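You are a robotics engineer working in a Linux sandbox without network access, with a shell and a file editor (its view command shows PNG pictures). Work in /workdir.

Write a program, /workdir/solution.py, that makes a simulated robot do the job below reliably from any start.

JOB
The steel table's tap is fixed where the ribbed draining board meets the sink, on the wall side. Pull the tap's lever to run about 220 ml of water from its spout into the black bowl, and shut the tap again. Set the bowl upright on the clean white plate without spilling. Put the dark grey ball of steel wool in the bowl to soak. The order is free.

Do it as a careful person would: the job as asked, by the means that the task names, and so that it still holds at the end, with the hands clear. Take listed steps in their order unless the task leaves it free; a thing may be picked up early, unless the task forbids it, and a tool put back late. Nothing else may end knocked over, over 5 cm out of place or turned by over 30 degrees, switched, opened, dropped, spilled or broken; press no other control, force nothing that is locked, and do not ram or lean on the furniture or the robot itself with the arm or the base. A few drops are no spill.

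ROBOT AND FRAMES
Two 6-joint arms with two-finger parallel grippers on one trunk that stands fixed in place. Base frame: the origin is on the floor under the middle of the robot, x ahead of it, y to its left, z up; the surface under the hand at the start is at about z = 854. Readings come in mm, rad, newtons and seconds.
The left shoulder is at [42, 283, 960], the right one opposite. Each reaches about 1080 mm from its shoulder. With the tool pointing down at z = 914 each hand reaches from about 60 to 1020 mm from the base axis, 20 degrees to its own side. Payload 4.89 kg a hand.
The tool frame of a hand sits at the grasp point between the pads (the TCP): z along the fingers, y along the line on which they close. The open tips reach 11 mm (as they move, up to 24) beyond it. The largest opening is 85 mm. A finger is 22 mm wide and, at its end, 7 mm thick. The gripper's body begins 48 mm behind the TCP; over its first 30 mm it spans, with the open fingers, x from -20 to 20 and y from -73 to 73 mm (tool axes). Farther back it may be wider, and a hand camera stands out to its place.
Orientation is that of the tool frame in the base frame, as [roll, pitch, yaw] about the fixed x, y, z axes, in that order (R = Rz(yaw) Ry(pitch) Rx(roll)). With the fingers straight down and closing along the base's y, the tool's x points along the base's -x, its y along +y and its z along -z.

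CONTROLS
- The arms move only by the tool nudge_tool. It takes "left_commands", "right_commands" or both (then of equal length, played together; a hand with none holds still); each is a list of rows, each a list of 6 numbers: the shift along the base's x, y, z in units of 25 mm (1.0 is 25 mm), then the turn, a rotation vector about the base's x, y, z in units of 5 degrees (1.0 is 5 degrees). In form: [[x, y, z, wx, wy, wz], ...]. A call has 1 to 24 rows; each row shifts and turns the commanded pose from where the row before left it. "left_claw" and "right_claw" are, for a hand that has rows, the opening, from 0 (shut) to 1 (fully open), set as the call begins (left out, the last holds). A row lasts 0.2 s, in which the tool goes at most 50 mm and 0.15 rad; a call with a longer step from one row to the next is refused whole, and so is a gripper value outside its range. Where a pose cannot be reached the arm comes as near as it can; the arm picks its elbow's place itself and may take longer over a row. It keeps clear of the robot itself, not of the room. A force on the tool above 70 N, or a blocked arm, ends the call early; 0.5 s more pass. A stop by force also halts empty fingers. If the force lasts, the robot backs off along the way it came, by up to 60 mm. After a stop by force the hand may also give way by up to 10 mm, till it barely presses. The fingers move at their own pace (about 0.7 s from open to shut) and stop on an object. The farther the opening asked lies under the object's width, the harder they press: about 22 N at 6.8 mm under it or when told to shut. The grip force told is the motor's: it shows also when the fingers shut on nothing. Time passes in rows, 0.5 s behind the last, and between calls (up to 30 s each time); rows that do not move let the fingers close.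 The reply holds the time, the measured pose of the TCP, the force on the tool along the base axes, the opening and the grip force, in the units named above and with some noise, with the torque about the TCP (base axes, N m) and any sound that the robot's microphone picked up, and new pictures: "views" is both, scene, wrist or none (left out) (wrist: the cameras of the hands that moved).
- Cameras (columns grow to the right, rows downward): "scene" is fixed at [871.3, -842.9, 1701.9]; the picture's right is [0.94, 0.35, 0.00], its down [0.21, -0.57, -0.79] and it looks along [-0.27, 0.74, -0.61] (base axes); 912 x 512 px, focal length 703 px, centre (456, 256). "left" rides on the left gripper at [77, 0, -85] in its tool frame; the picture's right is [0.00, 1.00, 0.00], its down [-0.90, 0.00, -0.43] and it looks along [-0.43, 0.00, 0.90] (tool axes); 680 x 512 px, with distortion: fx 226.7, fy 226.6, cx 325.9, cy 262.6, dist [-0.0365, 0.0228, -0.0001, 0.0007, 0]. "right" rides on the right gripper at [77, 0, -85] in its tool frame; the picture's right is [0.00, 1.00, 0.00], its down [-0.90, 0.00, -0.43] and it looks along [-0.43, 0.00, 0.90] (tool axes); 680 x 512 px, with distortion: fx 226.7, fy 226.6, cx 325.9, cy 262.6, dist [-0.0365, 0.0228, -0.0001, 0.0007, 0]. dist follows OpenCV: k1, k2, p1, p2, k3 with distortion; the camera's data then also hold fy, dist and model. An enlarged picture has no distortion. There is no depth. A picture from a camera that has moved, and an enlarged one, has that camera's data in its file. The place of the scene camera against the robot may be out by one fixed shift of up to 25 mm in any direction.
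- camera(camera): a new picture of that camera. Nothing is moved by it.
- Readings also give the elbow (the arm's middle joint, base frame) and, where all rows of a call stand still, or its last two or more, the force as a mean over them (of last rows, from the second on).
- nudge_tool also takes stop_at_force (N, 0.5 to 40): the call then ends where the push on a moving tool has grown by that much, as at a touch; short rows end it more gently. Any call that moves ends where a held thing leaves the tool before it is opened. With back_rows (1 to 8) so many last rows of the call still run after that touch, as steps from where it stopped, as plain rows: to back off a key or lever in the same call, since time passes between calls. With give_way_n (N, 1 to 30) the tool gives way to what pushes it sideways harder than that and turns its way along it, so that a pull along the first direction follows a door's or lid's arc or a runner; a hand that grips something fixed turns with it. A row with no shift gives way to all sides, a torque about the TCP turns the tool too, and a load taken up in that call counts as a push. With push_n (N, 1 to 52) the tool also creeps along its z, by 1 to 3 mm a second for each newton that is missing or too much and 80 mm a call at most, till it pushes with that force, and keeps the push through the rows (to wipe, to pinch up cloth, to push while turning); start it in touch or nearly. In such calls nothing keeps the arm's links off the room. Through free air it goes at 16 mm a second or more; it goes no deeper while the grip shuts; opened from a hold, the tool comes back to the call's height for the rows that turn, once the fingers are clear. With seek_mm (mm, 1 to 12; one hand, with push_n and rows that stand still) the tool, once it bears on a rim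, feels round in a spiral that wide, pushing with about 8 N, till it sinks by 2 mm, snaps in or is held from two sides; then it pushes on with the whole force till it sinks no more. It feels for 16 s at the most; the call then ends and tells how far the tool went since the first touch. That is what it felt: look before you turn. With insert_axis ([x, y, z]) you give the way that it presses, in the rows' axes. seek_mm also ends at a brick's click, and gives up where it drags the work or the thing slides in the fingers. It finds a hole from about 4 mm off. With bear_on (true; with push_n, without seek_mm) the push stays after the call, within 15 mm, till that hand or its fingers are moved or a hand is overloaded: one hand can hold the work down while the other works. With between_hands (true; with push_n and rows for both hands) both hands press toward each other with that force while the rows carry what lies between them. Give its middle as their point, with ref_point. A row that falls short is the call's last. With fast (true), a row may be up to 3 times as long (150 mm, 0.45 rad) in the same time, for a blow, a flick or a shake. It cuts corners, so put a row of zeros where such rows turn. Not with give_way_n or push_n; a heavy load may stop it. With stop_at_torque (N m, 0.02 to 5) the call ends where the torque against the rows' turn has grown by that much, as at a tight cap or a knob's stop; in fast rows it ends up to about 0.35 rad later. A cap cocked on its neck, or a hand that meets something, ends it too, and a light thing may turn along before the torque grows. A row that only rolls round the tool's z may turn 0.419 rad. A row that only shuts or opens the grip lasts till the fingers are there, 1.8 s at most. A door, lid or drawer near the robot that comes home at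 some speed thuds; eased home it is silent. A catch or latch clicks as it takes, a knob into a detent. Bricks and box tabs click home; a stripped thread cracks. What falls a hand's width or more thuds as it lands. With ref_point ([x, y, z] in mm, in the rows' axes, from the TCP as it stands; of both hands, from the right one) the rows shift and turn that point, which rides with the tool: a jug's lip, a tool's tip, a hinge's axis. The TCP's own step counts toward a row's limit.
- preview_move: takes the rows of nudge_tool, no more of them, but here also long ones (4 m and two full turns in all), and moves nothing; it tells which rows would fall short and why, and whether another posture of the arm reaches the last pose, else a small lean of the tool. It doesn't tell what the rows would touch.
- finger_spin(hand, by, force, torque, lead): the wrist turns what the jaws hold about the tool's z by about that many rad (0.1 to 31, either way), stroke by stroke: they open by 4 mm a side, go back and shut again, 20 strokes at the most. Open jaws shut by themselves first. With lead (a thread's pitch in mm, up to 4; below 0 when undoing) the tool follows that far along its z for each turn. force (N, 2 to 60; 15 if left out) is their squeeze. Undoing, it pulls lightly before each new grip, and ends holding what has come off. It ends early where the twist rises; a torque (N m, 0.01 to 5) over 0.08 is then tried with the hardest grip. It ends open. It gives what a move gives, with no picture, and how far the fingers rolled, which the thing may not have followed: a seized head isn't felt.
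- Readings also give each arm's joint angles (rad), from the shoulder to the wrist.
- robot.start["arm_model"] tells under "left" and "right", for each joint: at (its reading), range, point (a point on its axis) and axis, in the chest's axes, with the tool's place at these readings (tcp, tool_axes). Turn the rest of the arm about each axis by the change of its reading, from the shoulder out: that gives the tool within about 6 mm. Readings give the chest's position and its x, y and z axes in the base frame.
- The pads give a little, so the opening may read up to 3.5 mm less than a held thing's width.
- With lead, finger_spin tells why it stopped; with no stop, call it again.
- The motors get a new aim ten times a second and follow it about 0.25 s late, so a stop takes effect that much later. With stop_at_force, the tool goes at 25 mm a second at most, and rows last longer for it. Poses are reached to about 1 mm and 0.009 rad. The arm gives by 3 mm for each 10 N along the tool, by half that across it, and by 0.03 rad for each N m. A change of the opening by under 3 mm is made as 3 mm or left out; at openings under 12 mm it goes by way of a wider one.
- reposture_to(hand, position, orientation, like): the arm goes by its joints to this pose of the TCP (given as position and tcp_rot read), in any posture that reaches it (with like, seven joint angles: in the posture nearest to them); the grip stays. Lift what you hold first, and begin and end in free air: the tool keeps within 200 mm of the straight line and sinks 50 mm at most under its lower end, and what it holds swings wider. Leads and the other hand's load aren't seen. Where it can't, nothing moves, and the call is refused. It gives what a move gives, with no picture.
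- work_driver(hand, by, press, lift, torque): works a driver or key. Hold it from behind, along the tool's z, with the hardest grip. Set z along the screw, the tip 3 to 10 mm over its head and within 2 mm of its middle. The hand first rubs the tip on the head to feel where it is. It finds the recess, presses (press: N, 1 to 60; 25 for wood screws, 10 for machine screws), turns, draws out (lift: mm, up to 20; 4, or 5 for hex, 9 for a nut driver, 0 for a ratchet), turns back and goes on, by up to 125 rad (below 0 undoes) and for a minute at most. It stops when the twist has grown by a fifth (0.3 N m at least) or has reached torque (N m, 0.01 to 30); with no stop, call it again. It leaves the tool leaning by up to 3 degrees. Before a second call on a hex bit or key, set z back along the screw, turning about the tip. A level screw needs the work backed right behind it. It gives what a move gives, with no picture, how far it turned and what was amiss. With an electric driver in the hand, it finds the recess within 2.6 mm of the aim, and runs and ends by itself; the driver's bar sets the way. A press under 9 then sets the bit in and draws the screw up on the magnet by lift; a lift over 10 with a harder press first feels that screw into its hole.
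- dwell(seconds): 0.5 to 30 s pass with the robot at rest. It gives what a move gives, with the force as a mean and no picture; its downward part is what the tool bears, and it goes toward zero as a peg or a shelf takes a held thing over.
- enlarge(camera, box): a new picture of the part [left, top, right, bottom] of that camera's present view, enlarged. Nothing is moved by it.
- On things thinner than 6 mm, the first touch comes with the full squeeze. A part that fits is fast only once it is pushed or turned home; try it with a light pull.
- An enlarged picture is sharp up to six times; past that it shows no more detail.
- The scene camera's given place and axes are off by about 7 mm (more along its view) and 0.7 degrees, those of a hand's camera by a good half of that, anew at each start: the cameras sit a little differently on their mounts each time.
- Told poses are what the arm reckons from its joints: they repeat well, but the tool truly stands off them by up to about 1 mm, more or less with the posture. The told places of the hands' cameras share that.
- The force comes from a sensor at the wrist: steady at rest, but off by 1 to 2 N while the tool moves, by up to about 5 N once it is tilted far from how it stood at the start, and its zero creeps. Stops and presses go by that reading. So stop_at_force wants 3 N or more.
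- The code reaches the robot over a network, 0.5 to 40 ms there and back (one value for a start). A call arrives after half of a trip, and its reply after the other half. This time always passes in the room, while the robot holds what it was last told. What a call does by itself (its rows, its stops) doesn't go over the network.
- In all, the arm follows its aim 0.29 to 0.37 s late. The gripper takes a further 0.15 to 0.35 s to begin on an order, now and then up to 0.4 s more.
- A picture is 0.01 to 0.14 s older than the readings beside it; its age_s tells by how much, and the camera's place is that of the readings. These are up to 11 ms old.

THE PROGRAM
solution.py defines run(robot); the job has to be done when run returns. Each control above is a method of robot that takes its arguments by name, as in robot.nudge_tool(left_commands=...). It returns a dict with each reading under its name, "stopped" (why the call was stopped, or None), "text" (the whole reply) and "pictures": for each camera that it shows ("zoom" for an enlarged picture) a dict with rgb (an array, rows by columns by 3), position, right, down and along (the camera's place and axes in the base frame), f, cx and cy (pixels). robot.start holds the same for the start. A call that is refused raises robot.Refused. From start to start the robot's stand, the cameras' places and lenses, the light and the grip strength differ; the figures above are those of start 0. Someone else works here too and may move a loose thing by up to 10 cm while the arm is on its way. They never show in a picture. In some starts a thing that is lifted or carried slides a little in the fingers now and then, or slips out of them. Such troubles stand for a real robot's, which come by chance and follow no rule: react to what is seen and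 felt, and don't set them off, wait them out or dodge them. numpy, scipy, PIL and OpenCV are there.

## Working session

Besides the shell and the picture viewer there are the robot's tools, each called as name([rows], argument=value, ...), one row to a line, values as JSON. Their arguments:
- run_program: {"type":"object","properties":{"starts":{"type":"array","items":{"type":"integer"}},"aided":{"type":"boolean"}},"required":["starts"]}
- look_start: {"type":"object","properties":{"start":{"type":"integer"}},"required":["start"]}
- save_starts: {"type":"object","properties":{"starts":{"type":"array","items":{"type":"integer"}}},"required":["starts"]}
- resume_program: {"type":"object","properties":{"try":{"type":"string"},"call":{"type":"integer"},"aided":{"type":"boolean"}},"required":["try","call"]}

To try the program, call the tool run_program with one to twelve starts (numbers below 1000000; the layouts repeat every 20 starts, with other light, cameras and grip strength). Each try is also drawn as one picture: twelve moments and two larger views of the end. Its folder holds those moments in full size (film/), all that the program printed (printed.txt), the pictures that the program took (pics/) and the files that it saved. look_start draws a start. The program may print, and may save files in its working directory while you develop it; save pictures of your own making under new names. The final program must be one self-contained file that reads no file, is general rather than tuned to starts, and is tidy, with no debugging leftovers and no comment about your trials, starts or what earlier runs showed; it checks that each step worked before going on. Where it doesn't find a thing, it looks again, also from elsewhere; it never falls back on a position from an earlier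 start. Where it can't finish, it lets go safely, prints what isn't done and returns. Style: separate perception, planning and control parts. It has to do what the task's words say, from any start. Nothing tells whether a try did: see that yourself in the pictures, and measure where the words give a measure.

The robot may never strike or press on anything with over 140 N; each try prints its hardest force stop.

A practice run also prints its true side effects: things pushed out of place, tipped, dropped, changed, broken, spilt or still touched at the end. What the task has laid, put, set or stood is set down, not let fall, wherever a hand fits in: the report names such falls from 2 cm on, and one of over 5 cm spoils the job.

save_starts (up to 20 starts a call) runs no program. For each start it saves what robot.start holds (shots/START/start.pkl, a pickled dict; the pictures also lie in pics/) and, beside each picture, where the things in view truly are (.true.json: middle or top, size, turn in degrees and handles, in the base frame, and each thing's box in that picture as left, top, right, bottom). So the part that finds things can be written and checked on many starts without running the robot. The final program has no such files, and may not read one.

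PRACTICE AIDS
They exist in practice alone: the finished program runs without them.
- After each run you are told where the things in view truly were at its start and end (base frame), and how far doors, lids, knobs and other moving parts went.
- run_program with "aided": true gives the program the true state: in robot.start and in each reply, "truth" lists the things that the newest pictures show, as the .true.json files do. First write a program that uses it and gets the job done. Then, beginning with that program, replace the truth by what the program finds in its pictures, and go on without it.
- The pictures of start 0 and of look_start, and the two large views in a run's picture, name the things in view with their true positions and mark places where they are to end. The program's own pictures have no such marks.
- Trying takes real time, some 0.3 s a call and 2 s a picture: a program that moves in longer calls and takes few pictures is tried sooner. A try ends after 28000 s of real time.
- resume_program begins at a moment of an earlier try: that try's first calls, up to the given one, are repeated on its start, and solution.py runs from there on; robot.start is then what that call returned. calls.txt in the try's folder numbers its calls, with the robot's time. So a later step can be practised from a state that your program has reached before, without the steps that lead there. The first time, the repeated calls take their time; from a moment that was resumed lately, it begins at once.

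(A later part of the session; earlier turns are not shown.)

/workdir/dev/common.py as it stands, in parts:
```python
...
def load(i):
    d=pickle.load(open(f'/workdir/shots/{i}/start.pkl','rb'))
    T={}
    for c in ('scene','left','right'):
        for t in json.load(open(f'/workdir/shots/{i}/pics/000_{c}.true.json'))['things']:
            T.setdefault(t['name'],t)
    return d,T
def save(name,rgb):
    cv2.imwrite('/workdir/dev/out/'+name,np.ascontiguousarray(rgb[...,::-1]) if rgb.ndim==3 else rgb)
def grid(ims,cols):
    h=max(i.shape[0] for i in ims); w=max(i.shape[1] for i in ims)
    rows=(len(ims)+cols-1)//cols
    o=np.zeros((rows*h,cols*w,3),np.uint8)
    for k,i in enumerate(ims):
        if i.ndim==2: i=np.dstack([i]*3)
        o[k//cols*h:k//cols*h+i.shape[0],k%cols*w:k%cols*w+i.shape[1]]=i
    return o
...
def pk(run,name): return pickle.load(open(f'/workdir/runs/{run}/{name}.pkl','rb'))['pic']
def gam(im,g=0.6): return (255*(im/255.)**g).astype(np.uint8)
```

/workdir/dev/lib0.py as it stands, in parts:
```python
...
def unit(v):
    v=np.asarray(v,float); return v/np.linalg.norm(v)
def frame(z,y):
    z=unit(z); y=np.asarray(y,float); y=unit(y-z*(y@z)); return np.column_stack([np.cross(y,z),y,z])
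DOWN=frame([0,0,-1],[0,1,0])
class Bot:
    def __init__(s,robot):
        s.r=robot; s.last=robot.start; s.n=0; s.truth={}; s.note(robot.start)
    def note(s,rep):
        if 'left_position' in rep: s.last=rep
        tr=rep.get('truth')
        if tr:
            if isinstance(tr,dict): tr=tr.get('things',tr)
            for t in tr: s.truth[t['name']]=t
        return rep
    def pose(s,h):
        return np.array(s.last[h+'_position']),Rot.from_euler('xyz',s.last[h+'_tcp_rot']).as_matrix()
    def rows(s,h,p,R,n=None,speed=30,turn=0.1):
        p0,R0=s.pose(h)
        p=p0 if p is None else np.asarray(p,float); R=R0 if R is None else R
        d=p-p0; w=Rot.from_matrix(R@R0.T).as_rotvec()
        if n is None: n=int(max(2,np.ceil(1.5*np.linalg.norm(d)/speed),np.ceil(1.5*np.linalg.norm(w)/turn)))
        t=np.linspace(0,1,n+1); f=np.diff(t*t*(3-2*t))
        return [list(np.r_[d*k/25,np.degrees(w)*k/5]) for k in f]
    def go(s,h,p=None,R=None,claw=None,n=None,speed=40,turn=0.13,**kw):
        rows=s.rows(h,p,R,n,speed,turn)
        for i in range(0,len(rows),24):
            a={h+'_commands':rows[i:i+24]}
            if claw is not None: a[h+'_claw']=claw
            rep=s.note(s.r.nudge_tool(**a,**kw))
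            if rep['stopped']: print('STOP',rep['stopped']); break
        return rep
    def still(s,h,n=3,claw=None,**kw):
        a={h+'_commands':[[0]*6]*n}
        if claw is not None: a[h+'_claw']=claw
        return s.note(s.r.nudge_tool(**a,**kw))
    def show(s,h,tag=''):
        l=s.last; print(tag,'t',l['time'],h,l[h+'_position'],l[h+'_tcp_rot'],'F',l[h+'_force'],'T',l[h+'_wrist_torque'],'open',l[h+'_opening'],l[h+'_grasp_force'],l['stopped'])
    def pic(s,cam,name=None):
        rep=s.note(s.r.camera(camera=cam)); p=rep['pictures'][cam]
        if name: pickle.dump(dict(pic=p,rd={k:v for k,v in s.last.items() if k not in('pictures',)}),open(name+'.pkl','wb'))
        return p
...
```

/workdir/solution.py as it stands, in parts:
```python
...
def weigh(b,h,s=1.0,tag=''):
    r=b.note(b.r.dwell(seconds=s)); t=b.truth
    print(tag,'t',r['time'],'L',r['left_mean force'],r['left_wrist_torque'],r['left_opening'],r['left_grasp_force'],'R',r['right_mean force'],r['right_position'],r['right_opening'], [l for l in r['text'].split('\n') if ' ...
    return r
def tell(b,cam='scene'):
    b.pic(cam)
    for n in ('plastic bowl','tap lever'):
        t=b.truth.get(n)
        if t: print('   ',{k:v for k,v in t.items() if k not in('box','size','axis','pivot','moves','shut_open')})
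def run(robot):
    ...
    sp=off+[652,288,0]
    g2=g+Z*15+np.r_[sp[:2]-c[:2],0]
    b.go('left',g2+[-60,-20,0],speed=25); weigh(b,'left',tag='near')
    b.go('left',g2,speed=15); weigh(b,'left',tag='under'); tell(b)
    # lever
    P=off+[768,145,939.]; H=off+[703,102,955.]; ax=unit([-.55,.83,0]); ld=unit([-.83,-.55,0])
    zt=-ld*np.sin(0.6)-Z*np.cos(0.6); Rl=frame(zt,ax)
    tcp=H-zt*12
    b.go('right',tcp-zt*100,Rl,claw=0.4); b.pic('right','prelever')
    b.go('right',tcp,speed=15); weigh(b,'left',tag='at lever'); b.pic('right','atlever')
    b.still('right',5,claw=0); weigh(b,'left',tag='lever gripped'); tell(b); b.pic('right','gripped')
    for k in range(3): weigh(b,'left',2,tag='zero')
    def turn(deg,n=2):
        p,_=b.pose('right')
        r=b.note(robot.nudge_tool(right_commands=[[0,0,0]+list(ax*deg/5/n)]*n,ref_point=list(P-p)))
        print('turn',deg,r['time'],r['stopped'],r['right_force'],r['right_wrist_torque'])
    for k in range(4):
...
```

View /workdir/dev/out/a.png

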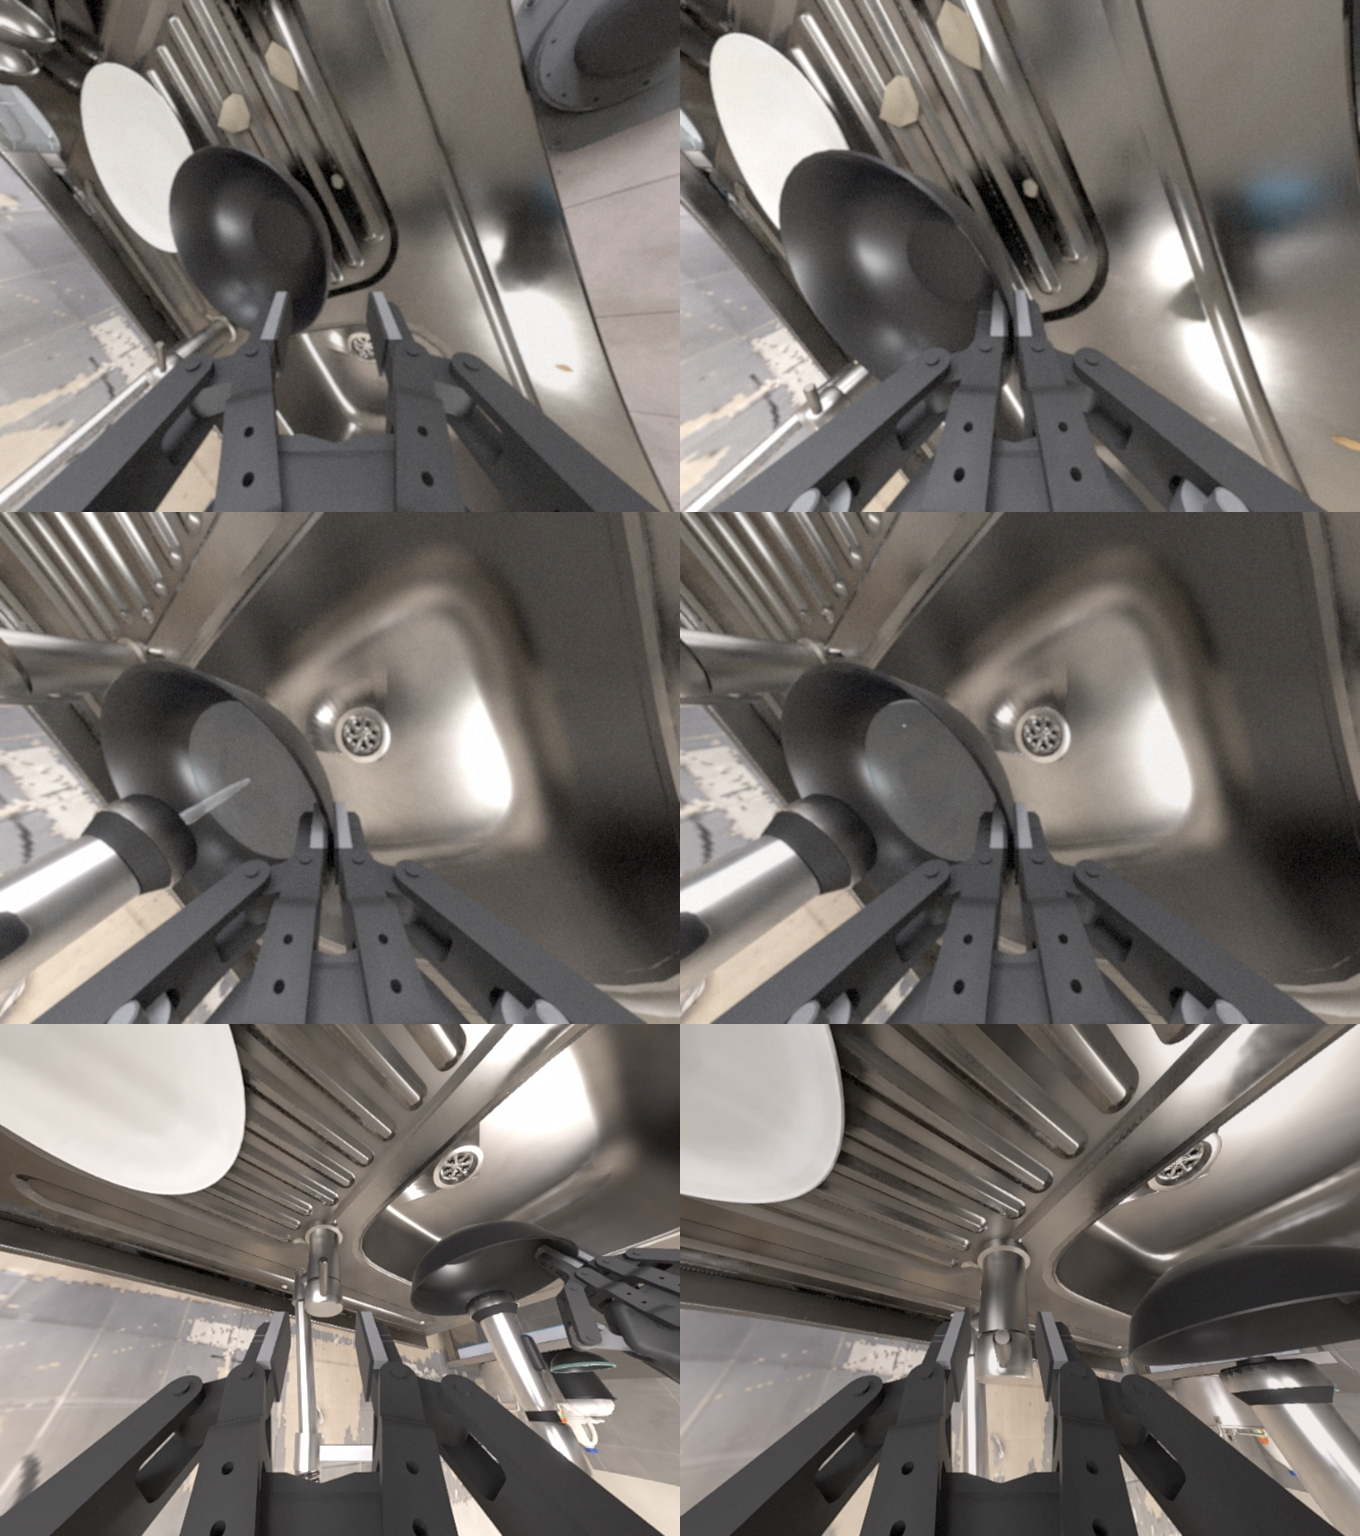

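```bash
cd /workdir/dev; cat > e3.py <<'E'
Z=np.array([0,0,1.])
NAMES=('plastic bowl','side plate','steel scourer')
def look(b,cam,name):
    old={n:b.truth[n]['centre'] for n in NAMES if n in b.truth}
    rep=b.note(b.r.camera(camera=cam)); p=rep['pictures'][cam]
    pickle.dump(dict(pic=p,truth=dict(b.truth),fresh=[t['name'] for t in (rep['truth'] if isinstance(rep['truth'],list) else rep['truth']['things'])],rd={k:v for k,v in b.last.items() if k not in('pictures','truth')}),open(name+'.pkl','wb'))
    for n in NAMES:
        if n in old and np.linalg.norm(np.subtract(old[n],b.truth[n]['centre']))>2: print('  ',name,b.last['time'],n,old[n],'->',b.truth[n]['centre'],'tilt',b.truth[n]['tilt'])
def C(b,n): return np.array(b.truth[n]['centre'])
def weigh(b,h='left',s=1.0):
    return -b.note(b.r.dwell(seconds=s))[h+'_mean force'][2]
def run(robot):
    b=Bot(robot); T=b.truth
    off=C(b,'plastic bowl')-[560,50,887]
    tilt=frame([np.sin(.7),0,-np.cos(.7)],[0,1,0])
    for h in ('left','right'):
        b.go(h,b.pose(h)[0]+[-20,0,0],tilt); look(b,h,'tilt_'+h)
    P=off+[768,145,939.]; H=off+[703,102,955.]; ax=unit([-.55,.83,0]); ld=unit([-.83,-.55,0])
    b.go('left',off+[440,330,1180])
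    b.go('right',off+[620,-60,1130],DOWN); look(b,'right','board')
    b.go('right',off+[470,-260,1150],DOWN)
    az=np.radians(150); rad=np.array([np.cos(az),np.sin(az),0]); sl=np.radians(22)
    z=-rad*np.sin(sl)-Z*np.cos(sl); R=frame(z,rad)
    for k in range(4):
        c=C(b,'plastic bowl'); g=np.array([c[0],c[1],919])+rad*82+z*6
        b.go('left',g-z*100+[0,0,40],R,claw=0.5); look(b,'left','bowl_far%d'%k)
        b.go('left',g-z*55); look(b,'left','bowl_near%d'%k)
        if np.linalg.norm(C(b,'plastic bowl')-c)<3: break
    b.go('left',g,speed=15); w0=weigh(b); look(b,'left','bowl_at')
    b.still('left',5,claw=0); b.show('left','shut')
    b.go('left',g+Z*15,n=5); w1=weigh(b); print('bowl weight',w1-w0); look(b,'left','held')
    sp=off+[652,288,0]
    g2=g+Z*15+np.r_[sp[:2]-c[:2],0]
    b.go('left',g2+[-60,-20,0],speed=25); b.show('left','near')
    b.go('left',g2,speed=15); look(b,'left','under'); b.show('left','under')
    if b.last['left_opening']<1.5: print('LOST'); look(b,'scene','lost'); return
    zt=-ld*np.sin(0.6)-Z*np.cos(0.6); Rl=frame(zt,ax)
    tcp=H-zt*12
    b.go('right',tcp-zt*100,Rl,claw=0.4); look(b,'right','prelever')
    b.go('right',tcp,speed=15)
    b.still('right',5,claw=0); w1=weigh(b,s=2)
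    def turn(deg,n=2):
        p,_=b.pose('right')
        r=b.note(robot.nudge_tool(right_commands=[[0,0,0]+list(ax*deg/5/n)]*n,ref_point=list(P-p)))
    turn(7); log=[]
    for k in range(30):
        w=weigh(b,s=.5)-w1; log.append(round(w,2))
        if w>1.85: break
    turn(-8); b.show('right','shut'); print(log,'final',weigh(b,s=2)-w1)
    look(b,'left','full')
    b.still('right',3,claw=0.4); b.go('right',tcp-zt*100,speed=25)
    b.go('right',off+[600,-200,1130],DOWN,claw=1); look(b,'right','plate_far')
    b.go('right',off+[560,-330,1150],DOWN)
    b.go('left',g2+[-90,-20,0],speed=15); b.show('left','out')
    for k in range(3):
        pl=C(b,'side plate'); g3=np.r_[pl[:2]+g[:2]-c[:2],g[2]+35]
        if k==0: b.go('left',off+np.r_[[560,50]+g[:2]-c[:2],g[2]+35],speed=20); b.show('left','mid')
        b.go('left',g3,speed=15); b.show('left','over'); look(b,'right','plate_near%d'%k); look(b,'left','over%d'%k)
        if np.linalg.norm(C(b,'side plate')-pl)<3: break
    b.go('left',g3-Z*20,n=4)
    w=weigh(b)
    for k in range(10):
        b.go('left',b.pose('left')[0]-Z*2,n=1); d=w-weigh(b,s=.5); print('down',b.pose('left')[0][2]-g[2],round(d,2))
        if d>2.5: break
    look(b,'left','set')
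    b.still('left',4,claw=0.4); b.go('left',b.pose('left')[0]-z*70,speed=20); look(b,'left','released')
    b.go('left',off+[440,250,1150],DOWN,claw=1)
    Rs=frame([0,0,-1],[0,1,0])
    for k in range(4):
        s=C(b,'steel scourer')
        b.go('right',s+Z*160,Rs,claw=1); look(b,'right','wool_far%d'%k)
        b.go('right',s+Z*60); look(b,'right','wool_near%d'%k)
        if np.linalg.norm(C(b,'steel scourer')-s)<3: break
    b.go('right',s+Z*8,speed=12); b.show('right','at wool'); look(b,'right','wool_at')
    b.still('right',5,claw=0.5); b.show('right','wool shut')
    b.go('right',s+Z*110,speed=20); b.show('right','wool up'); look(b,'right','wool_held')
    c=C(b,'plastic bowl')
    b.go('right',np.r_[c[:2],s[2]+110],speed=25); b.show('right','wool over'); look(b,'right','wool_over')
    c=C(b,'plastic bowl')
    b.go('right',np.r_[c[:2],s[2]+8+20],speed=12); b.show('right','wool in'); look(b,'right','wool_in')
    b.still('right',4,claw=min(1,(b.last['right_opening']+12)/85)); b.show('right','wool open'); look(b,'right','wool_open')
    b.go('right',np.r_[c[:2],s[2]+160],speed=20); look(b,'right','end')
    b.go('right',off+[470,-260,1150],DOWN)
E
cat lib0.py e3.py > ../solution.py
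```

```text
(no output)
```

run_program(starts=[1], aided=true)

```text
start 1: the program ran to its end; ended at 122 s after 82 calls; force stops 0; side effects: steel scourer is still touched; picture: runs/004_start1/film.png
truly, at the start (base frame, mm): plastic bowl middle [710.0, -100.0, 887.0], turned -90.0 degrees; side plate middle [840.0, -240.0, 864.0], turned -90.0 degrees; steel scourer middle [620.0, -290.0, 871.0], turned -90.0 degrees; spray button middle [784.0, 137.0, 1018.0], slid to -0.0 (shut 0.0, open 3.0); spray spout middle [871.0, 69.0, 1171.0], turned to -0.0 degrees (shut 0.0, open 75.0); paint flake middle [629.0, -212.0, 856.0], turned -69.0 degrees; plastic scraper middle [714.0, -421.0, 864.0], turned -74.0 degrees
truly, at the end (base frame, mm): plastic bowl middle [844.0, -242.0, 893.0], turned -86.0 degrees; side plate middle [840.0, -240.0, 864.0], turned -90.0 degrees; steel scourer middle [620.0, -411.0, 1152.0], turned -75.0 degrees; spray button middle [784.0, 137.0, 1018.0], slid to -0.0 (shut 0.0, open 3.0); spray spout middle [871.0, 69.0, 1171.0], turned to -0.0 degrees (shut 0.0, open 75.0); plastic scraper middle [714.0, -421.0, 864.0], turned -74.0 degrees; paint flake middle [525.0, 95.0, 851.0], turned -30.0 degrees; small ladle middle [763.0, -455.0, 883.0], turned -72.0 degrees; paint flake middle [629.0, -212.0, 856.0], turned -69.0 degrees; paint flake middle [692.0, -216.0, 861.0], turned -16.0 degrees; paint flake middle [631.0, -118.0, 853.0], turned -94.0 degrees; large ladle middle [824.0, -477.0, 891.0], turned -72.0 degrees; tap lever middle [905.0, -14.0, 949.0], turned to -0.0 degrees (shut 0.0, open 24.0); spray head middle [1030.0, -435.0, 1013.0], turned -90.0 degrees; spray bottle middle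 [1030.0, -424.0, 983.0], turned -90.0 degrees
truly, parts that move: spray button slides from 0 (shut) to 3 (open) mm: -0 at the start, -0 to -0 on the way, -0 at the end; spray spout turns from 0 (shut) to 75 (open) degrees: -0 at the start, -0 to -0 on the way, -0 at the end; tap lever turns from 0 (shut) to 24 (open) degrees: -0 at the start, -0 to 6.6 on the way, -0 at the end; spray trigger turns from 0 (shut) to 20 (open) degrees: -0 at the start, -0 to -0 on the way, -0 at the end
shut t 24.0 left [641.7, -60.4, 913.7] [-2.758, -0.003, -2.095] F [-0.3, 0.0, 1.1] T [0.06, -0.02, -0.01] open 3.7 39.9 None
bowl weight 1.15
near t 30.6 left [673.0, 158.2, 927.6] [-2.761, -0.003, -2.094] F [0.0, -0.5, -0.4] T [0.15, 0.08, 0.03] open 2.7 38.7 None
under t 32.7 left [732.8, 177.3, 928.5] [-2.754, 0.002, -2.094] F [-0.3, -0.2, -0.4] T [0.11, 0.06, 0.01] open 2.7 37.9 None
shut t 58.3 right [846.4, -51.6, 964.6] [-3.136, 0.614, -2.557] F [-1.7, 0.6, 3.5] T [0.22, 0.05, 0.01] open 8.5 43.6 None
[0.19, 0.32, 0.49, 0.66, 0.8, 0.96, 1.1, 1.27, 1.43, 1.58, 1.74, 1.89] final 2.09
out t 72.3 left [642.7, 158.2, 929.7] [-2.759, 0.002, -2.094] F [-0.6, 0.3, -1.9] T [0.15, 0.21, 0.0] open 2.7 39.8 None
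mid t 76.3 left [641.1, -60.3, 947.6] [-2.754, -0.002, -2.094] F [-0.4, 0.3, -2.4] T [0.14, 0.21, -0.01] open 2.7 39.1 None
over t 81.0 left [770.8, -199.6, 948.7] [-2.754, -0.002, -2.094] F [-0.6, -0.7, -2.6] T [0.26, 0.17, 0.05] open 2.7 39.4 None
down 16.363103127400677 2.47
down 16.063103127400723 5.01
at wool t 102.1 right [619.8, -290.1, 878.9] [3.141, 0.0, 3.138] F [0.0, -0.4, -0.2] T [0.08, -0.01, 0.0] open 85.3 0.0 None
wool shut t 104.9 right [620.4, -290.1, 884.7] [3.137, -0.002, 3.14] F [-3.0, -0.6, 14.2] T [0.17, 0.04, 0.0] open 45.9 16.3 None
wool up t 107.8 right [619.5, -290.1, 975.4] [-3.14, -0.004, 3.14] F [0.1, -0.1, -0.5] T [0.03, -0.02, -0.01] open 44.9 8.1 None
wool over t 111.3 right [844.3, -241.8, 980.7] [-3.14, -0.004, 3.14] F [-0.2, -0.4, -0.1] T [0.05, -0.04, 0.01] open 44.9 7.7 None
wool in t 114.2 right [844.1, -242.0, 899.1] [-3.141, -0.004, 3.14] F [-0.1, -0.5, 0.6] T [0.11, -0.02, 0.01] open 44.9 7.7 None
wool open t 116.1 right [844.1, -242.0, 899.1] [-3.141, -0.004, 3.14] F [-0.1, -0.6, 0.5] T [0.11, -0.03, 0.01] open 58.1 2.3 None
```

```bash
cd /workdir; cut -c1-200 runs/004_start1/printed.txt | grep -n -- '->' ; cd dev; python3 -c "
from common import *
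R='004_start1'
for k in ('bowl_at','held','under','full','over0','set','released'):
    d=pickle.load(open(f'/workdir/runs/{R}/{k}.pkl','rb')); print(k,d['truth']['plastic bowl'],d['rd']['left_position'],d['rd']['left_opening'])
save('a.png',grid([cv2.resize(gam(pk(R,k)['rgb'],.7),None,fx=.75,fy=.75,interpolation=cv2.INTER_AREA) for k in ('tilt_left','tilt_right','board','held','under','set','plate_near0','wool_near0','wool_held','wool_over','wool_in','wool_open')],3))
"
```

```text
bowl_at {'name': 'plastic bowl', 'centre': [710.0, -100.0, 887.0], 'size': [166.0, 166.0, 65.0], 'yaw': -90.0, 'tilt': 0, 'foot_top_z': [854.0, 919.0]} [641.7, -60.4, 913.6] 42.5
held {'name': 'plastic bowl', 'centre': [709.0, -97.0, 901.0], 'size': [166.0, 166.0, 65.0], 'yaw': -87.0, 'tilt': 0, 'foot_top_z': [867.0, 934.0]} [640.3, -60.2, 928.2] 3.7
under {'name': 'plastic bowl', 'centre': [804.0, 137.0, 893.0], 'size': [166.0, 166.0, 65.0], 'yaw': -87.0, 'tilt': 3, 'foot_top_z': [856.0, 931.0]} [732.8, 177.3, 928.5] 2.7
full {'name': 'plastic bowl', 'centre': [804.0, 137.0, 892.0], 'size': [166.0, 166.0, 65.0], 'yaw': -87.0, 'tilt': 3, 'foot_top_z': [854.0, 930.0]} [732.6, 177.5, 928.1] 2.7
over0 {'name': 'plastic bowl', 'centre': [842.0, -240.0, 913.0], 'size': [166.0, 166.0, 65.0], 'yaw': -87.0, 'tilt': 3, 'foot_top_z': [875.0, 951.0]} [770.8, -199.6, 948.7] 2.7
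set {'name': 'plastic bowl', 'centre': [843.0, -241.0, 894.0], 'size': [166.0, 166.0, 65.0], 'yaw': -86.0, 'tilt': 2, 'foot_top_z': [857.0, 931.0]} [770.3, -200.4, 929.5] 2.7
released {'name': 'plastic bowl', 'centre': [844.0, -242.0, 893.0], 'size': [166.0, 166.0, 65.0], 'yaw': -86.0, 'tilt': 0, 'foot_top_z': [860.0, 925.0]} [748.3, -187.2, 989.3] 34.0
```

View /workdir/dev/out/a.png

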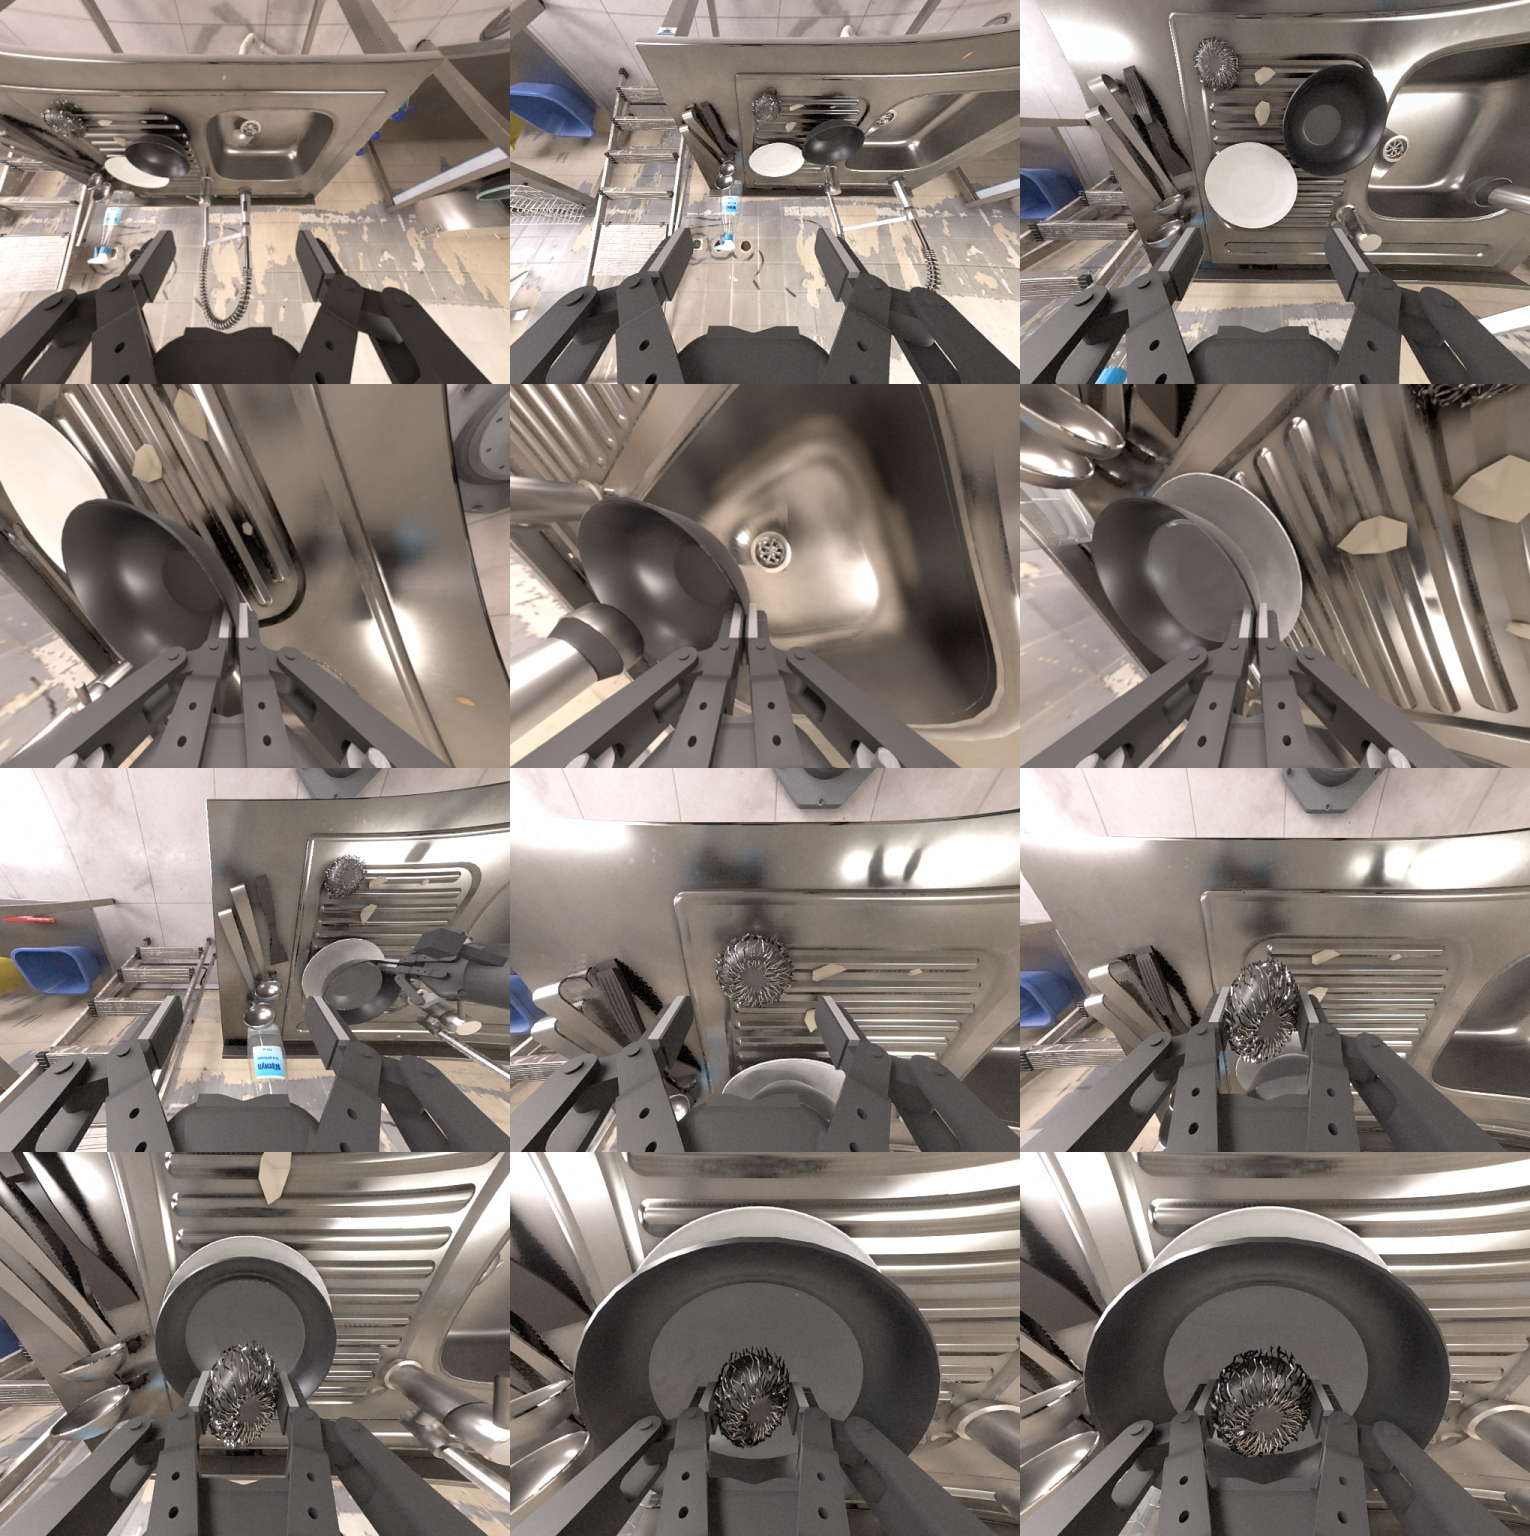

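```bash
cd /workdir/dev; python3 - <<'E'
s=open('lib0.py').read()
s=s.replace("""            for t in tr: s.truth[t['name']]=t
""","""            for t in tr:
                n=t['name']
                if n in ('plastic bowl','side plate','steel scourer') and 'left_position' in rep:
                    h='right' if n=='steel scourer' else 'left'
                    p,R=s.pose(h); c=np.array(t['centre']); rel=R.T@(c-p)
                    if n in s.prev:
                        c0,r0=s.prev[n]
                        if np.linalg.norm(c-c0)>3 and np.linalg.norm(rel-r0)>3: print('EVENT',rep['time'],n,c0,'->',c,'rel',r0,'->',rel,'tilt',t['tilt'],'open',rep[h+'_opening'])
                    s.prev[n]=(c,rel)
                s.truth[n]=t
""").replace("s.truth={};","s.truth={}; s.prev={};")
open('lib0.py','w').write(s)
s=open('e3.py').read()
s=s.replace("claw=min(1,(b.last['right_opening']+12)/85)","claw=0.88").replace("b.still('right',5,claw=0.5)","b.still('right',5,claw=0.55)").replace("s+Z*8,speed","s+Z*12,speed").replace("s[2]+8+20","s[2]+12+16")
s=s.replace("b.go('left',g3-Z*20,n=4)","b.go('left',g3-Z*10,n=4)").replace("range(10):\n        b.go('left',b.pose('left')[0]-Z*2","range(15):\n        b.go('left',b.pose('left')[0]-Z*2")
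open('e3.py','w').write(s)
E
cat lib0.py e3.py > ../solution.py
```

```text
(no output)
```

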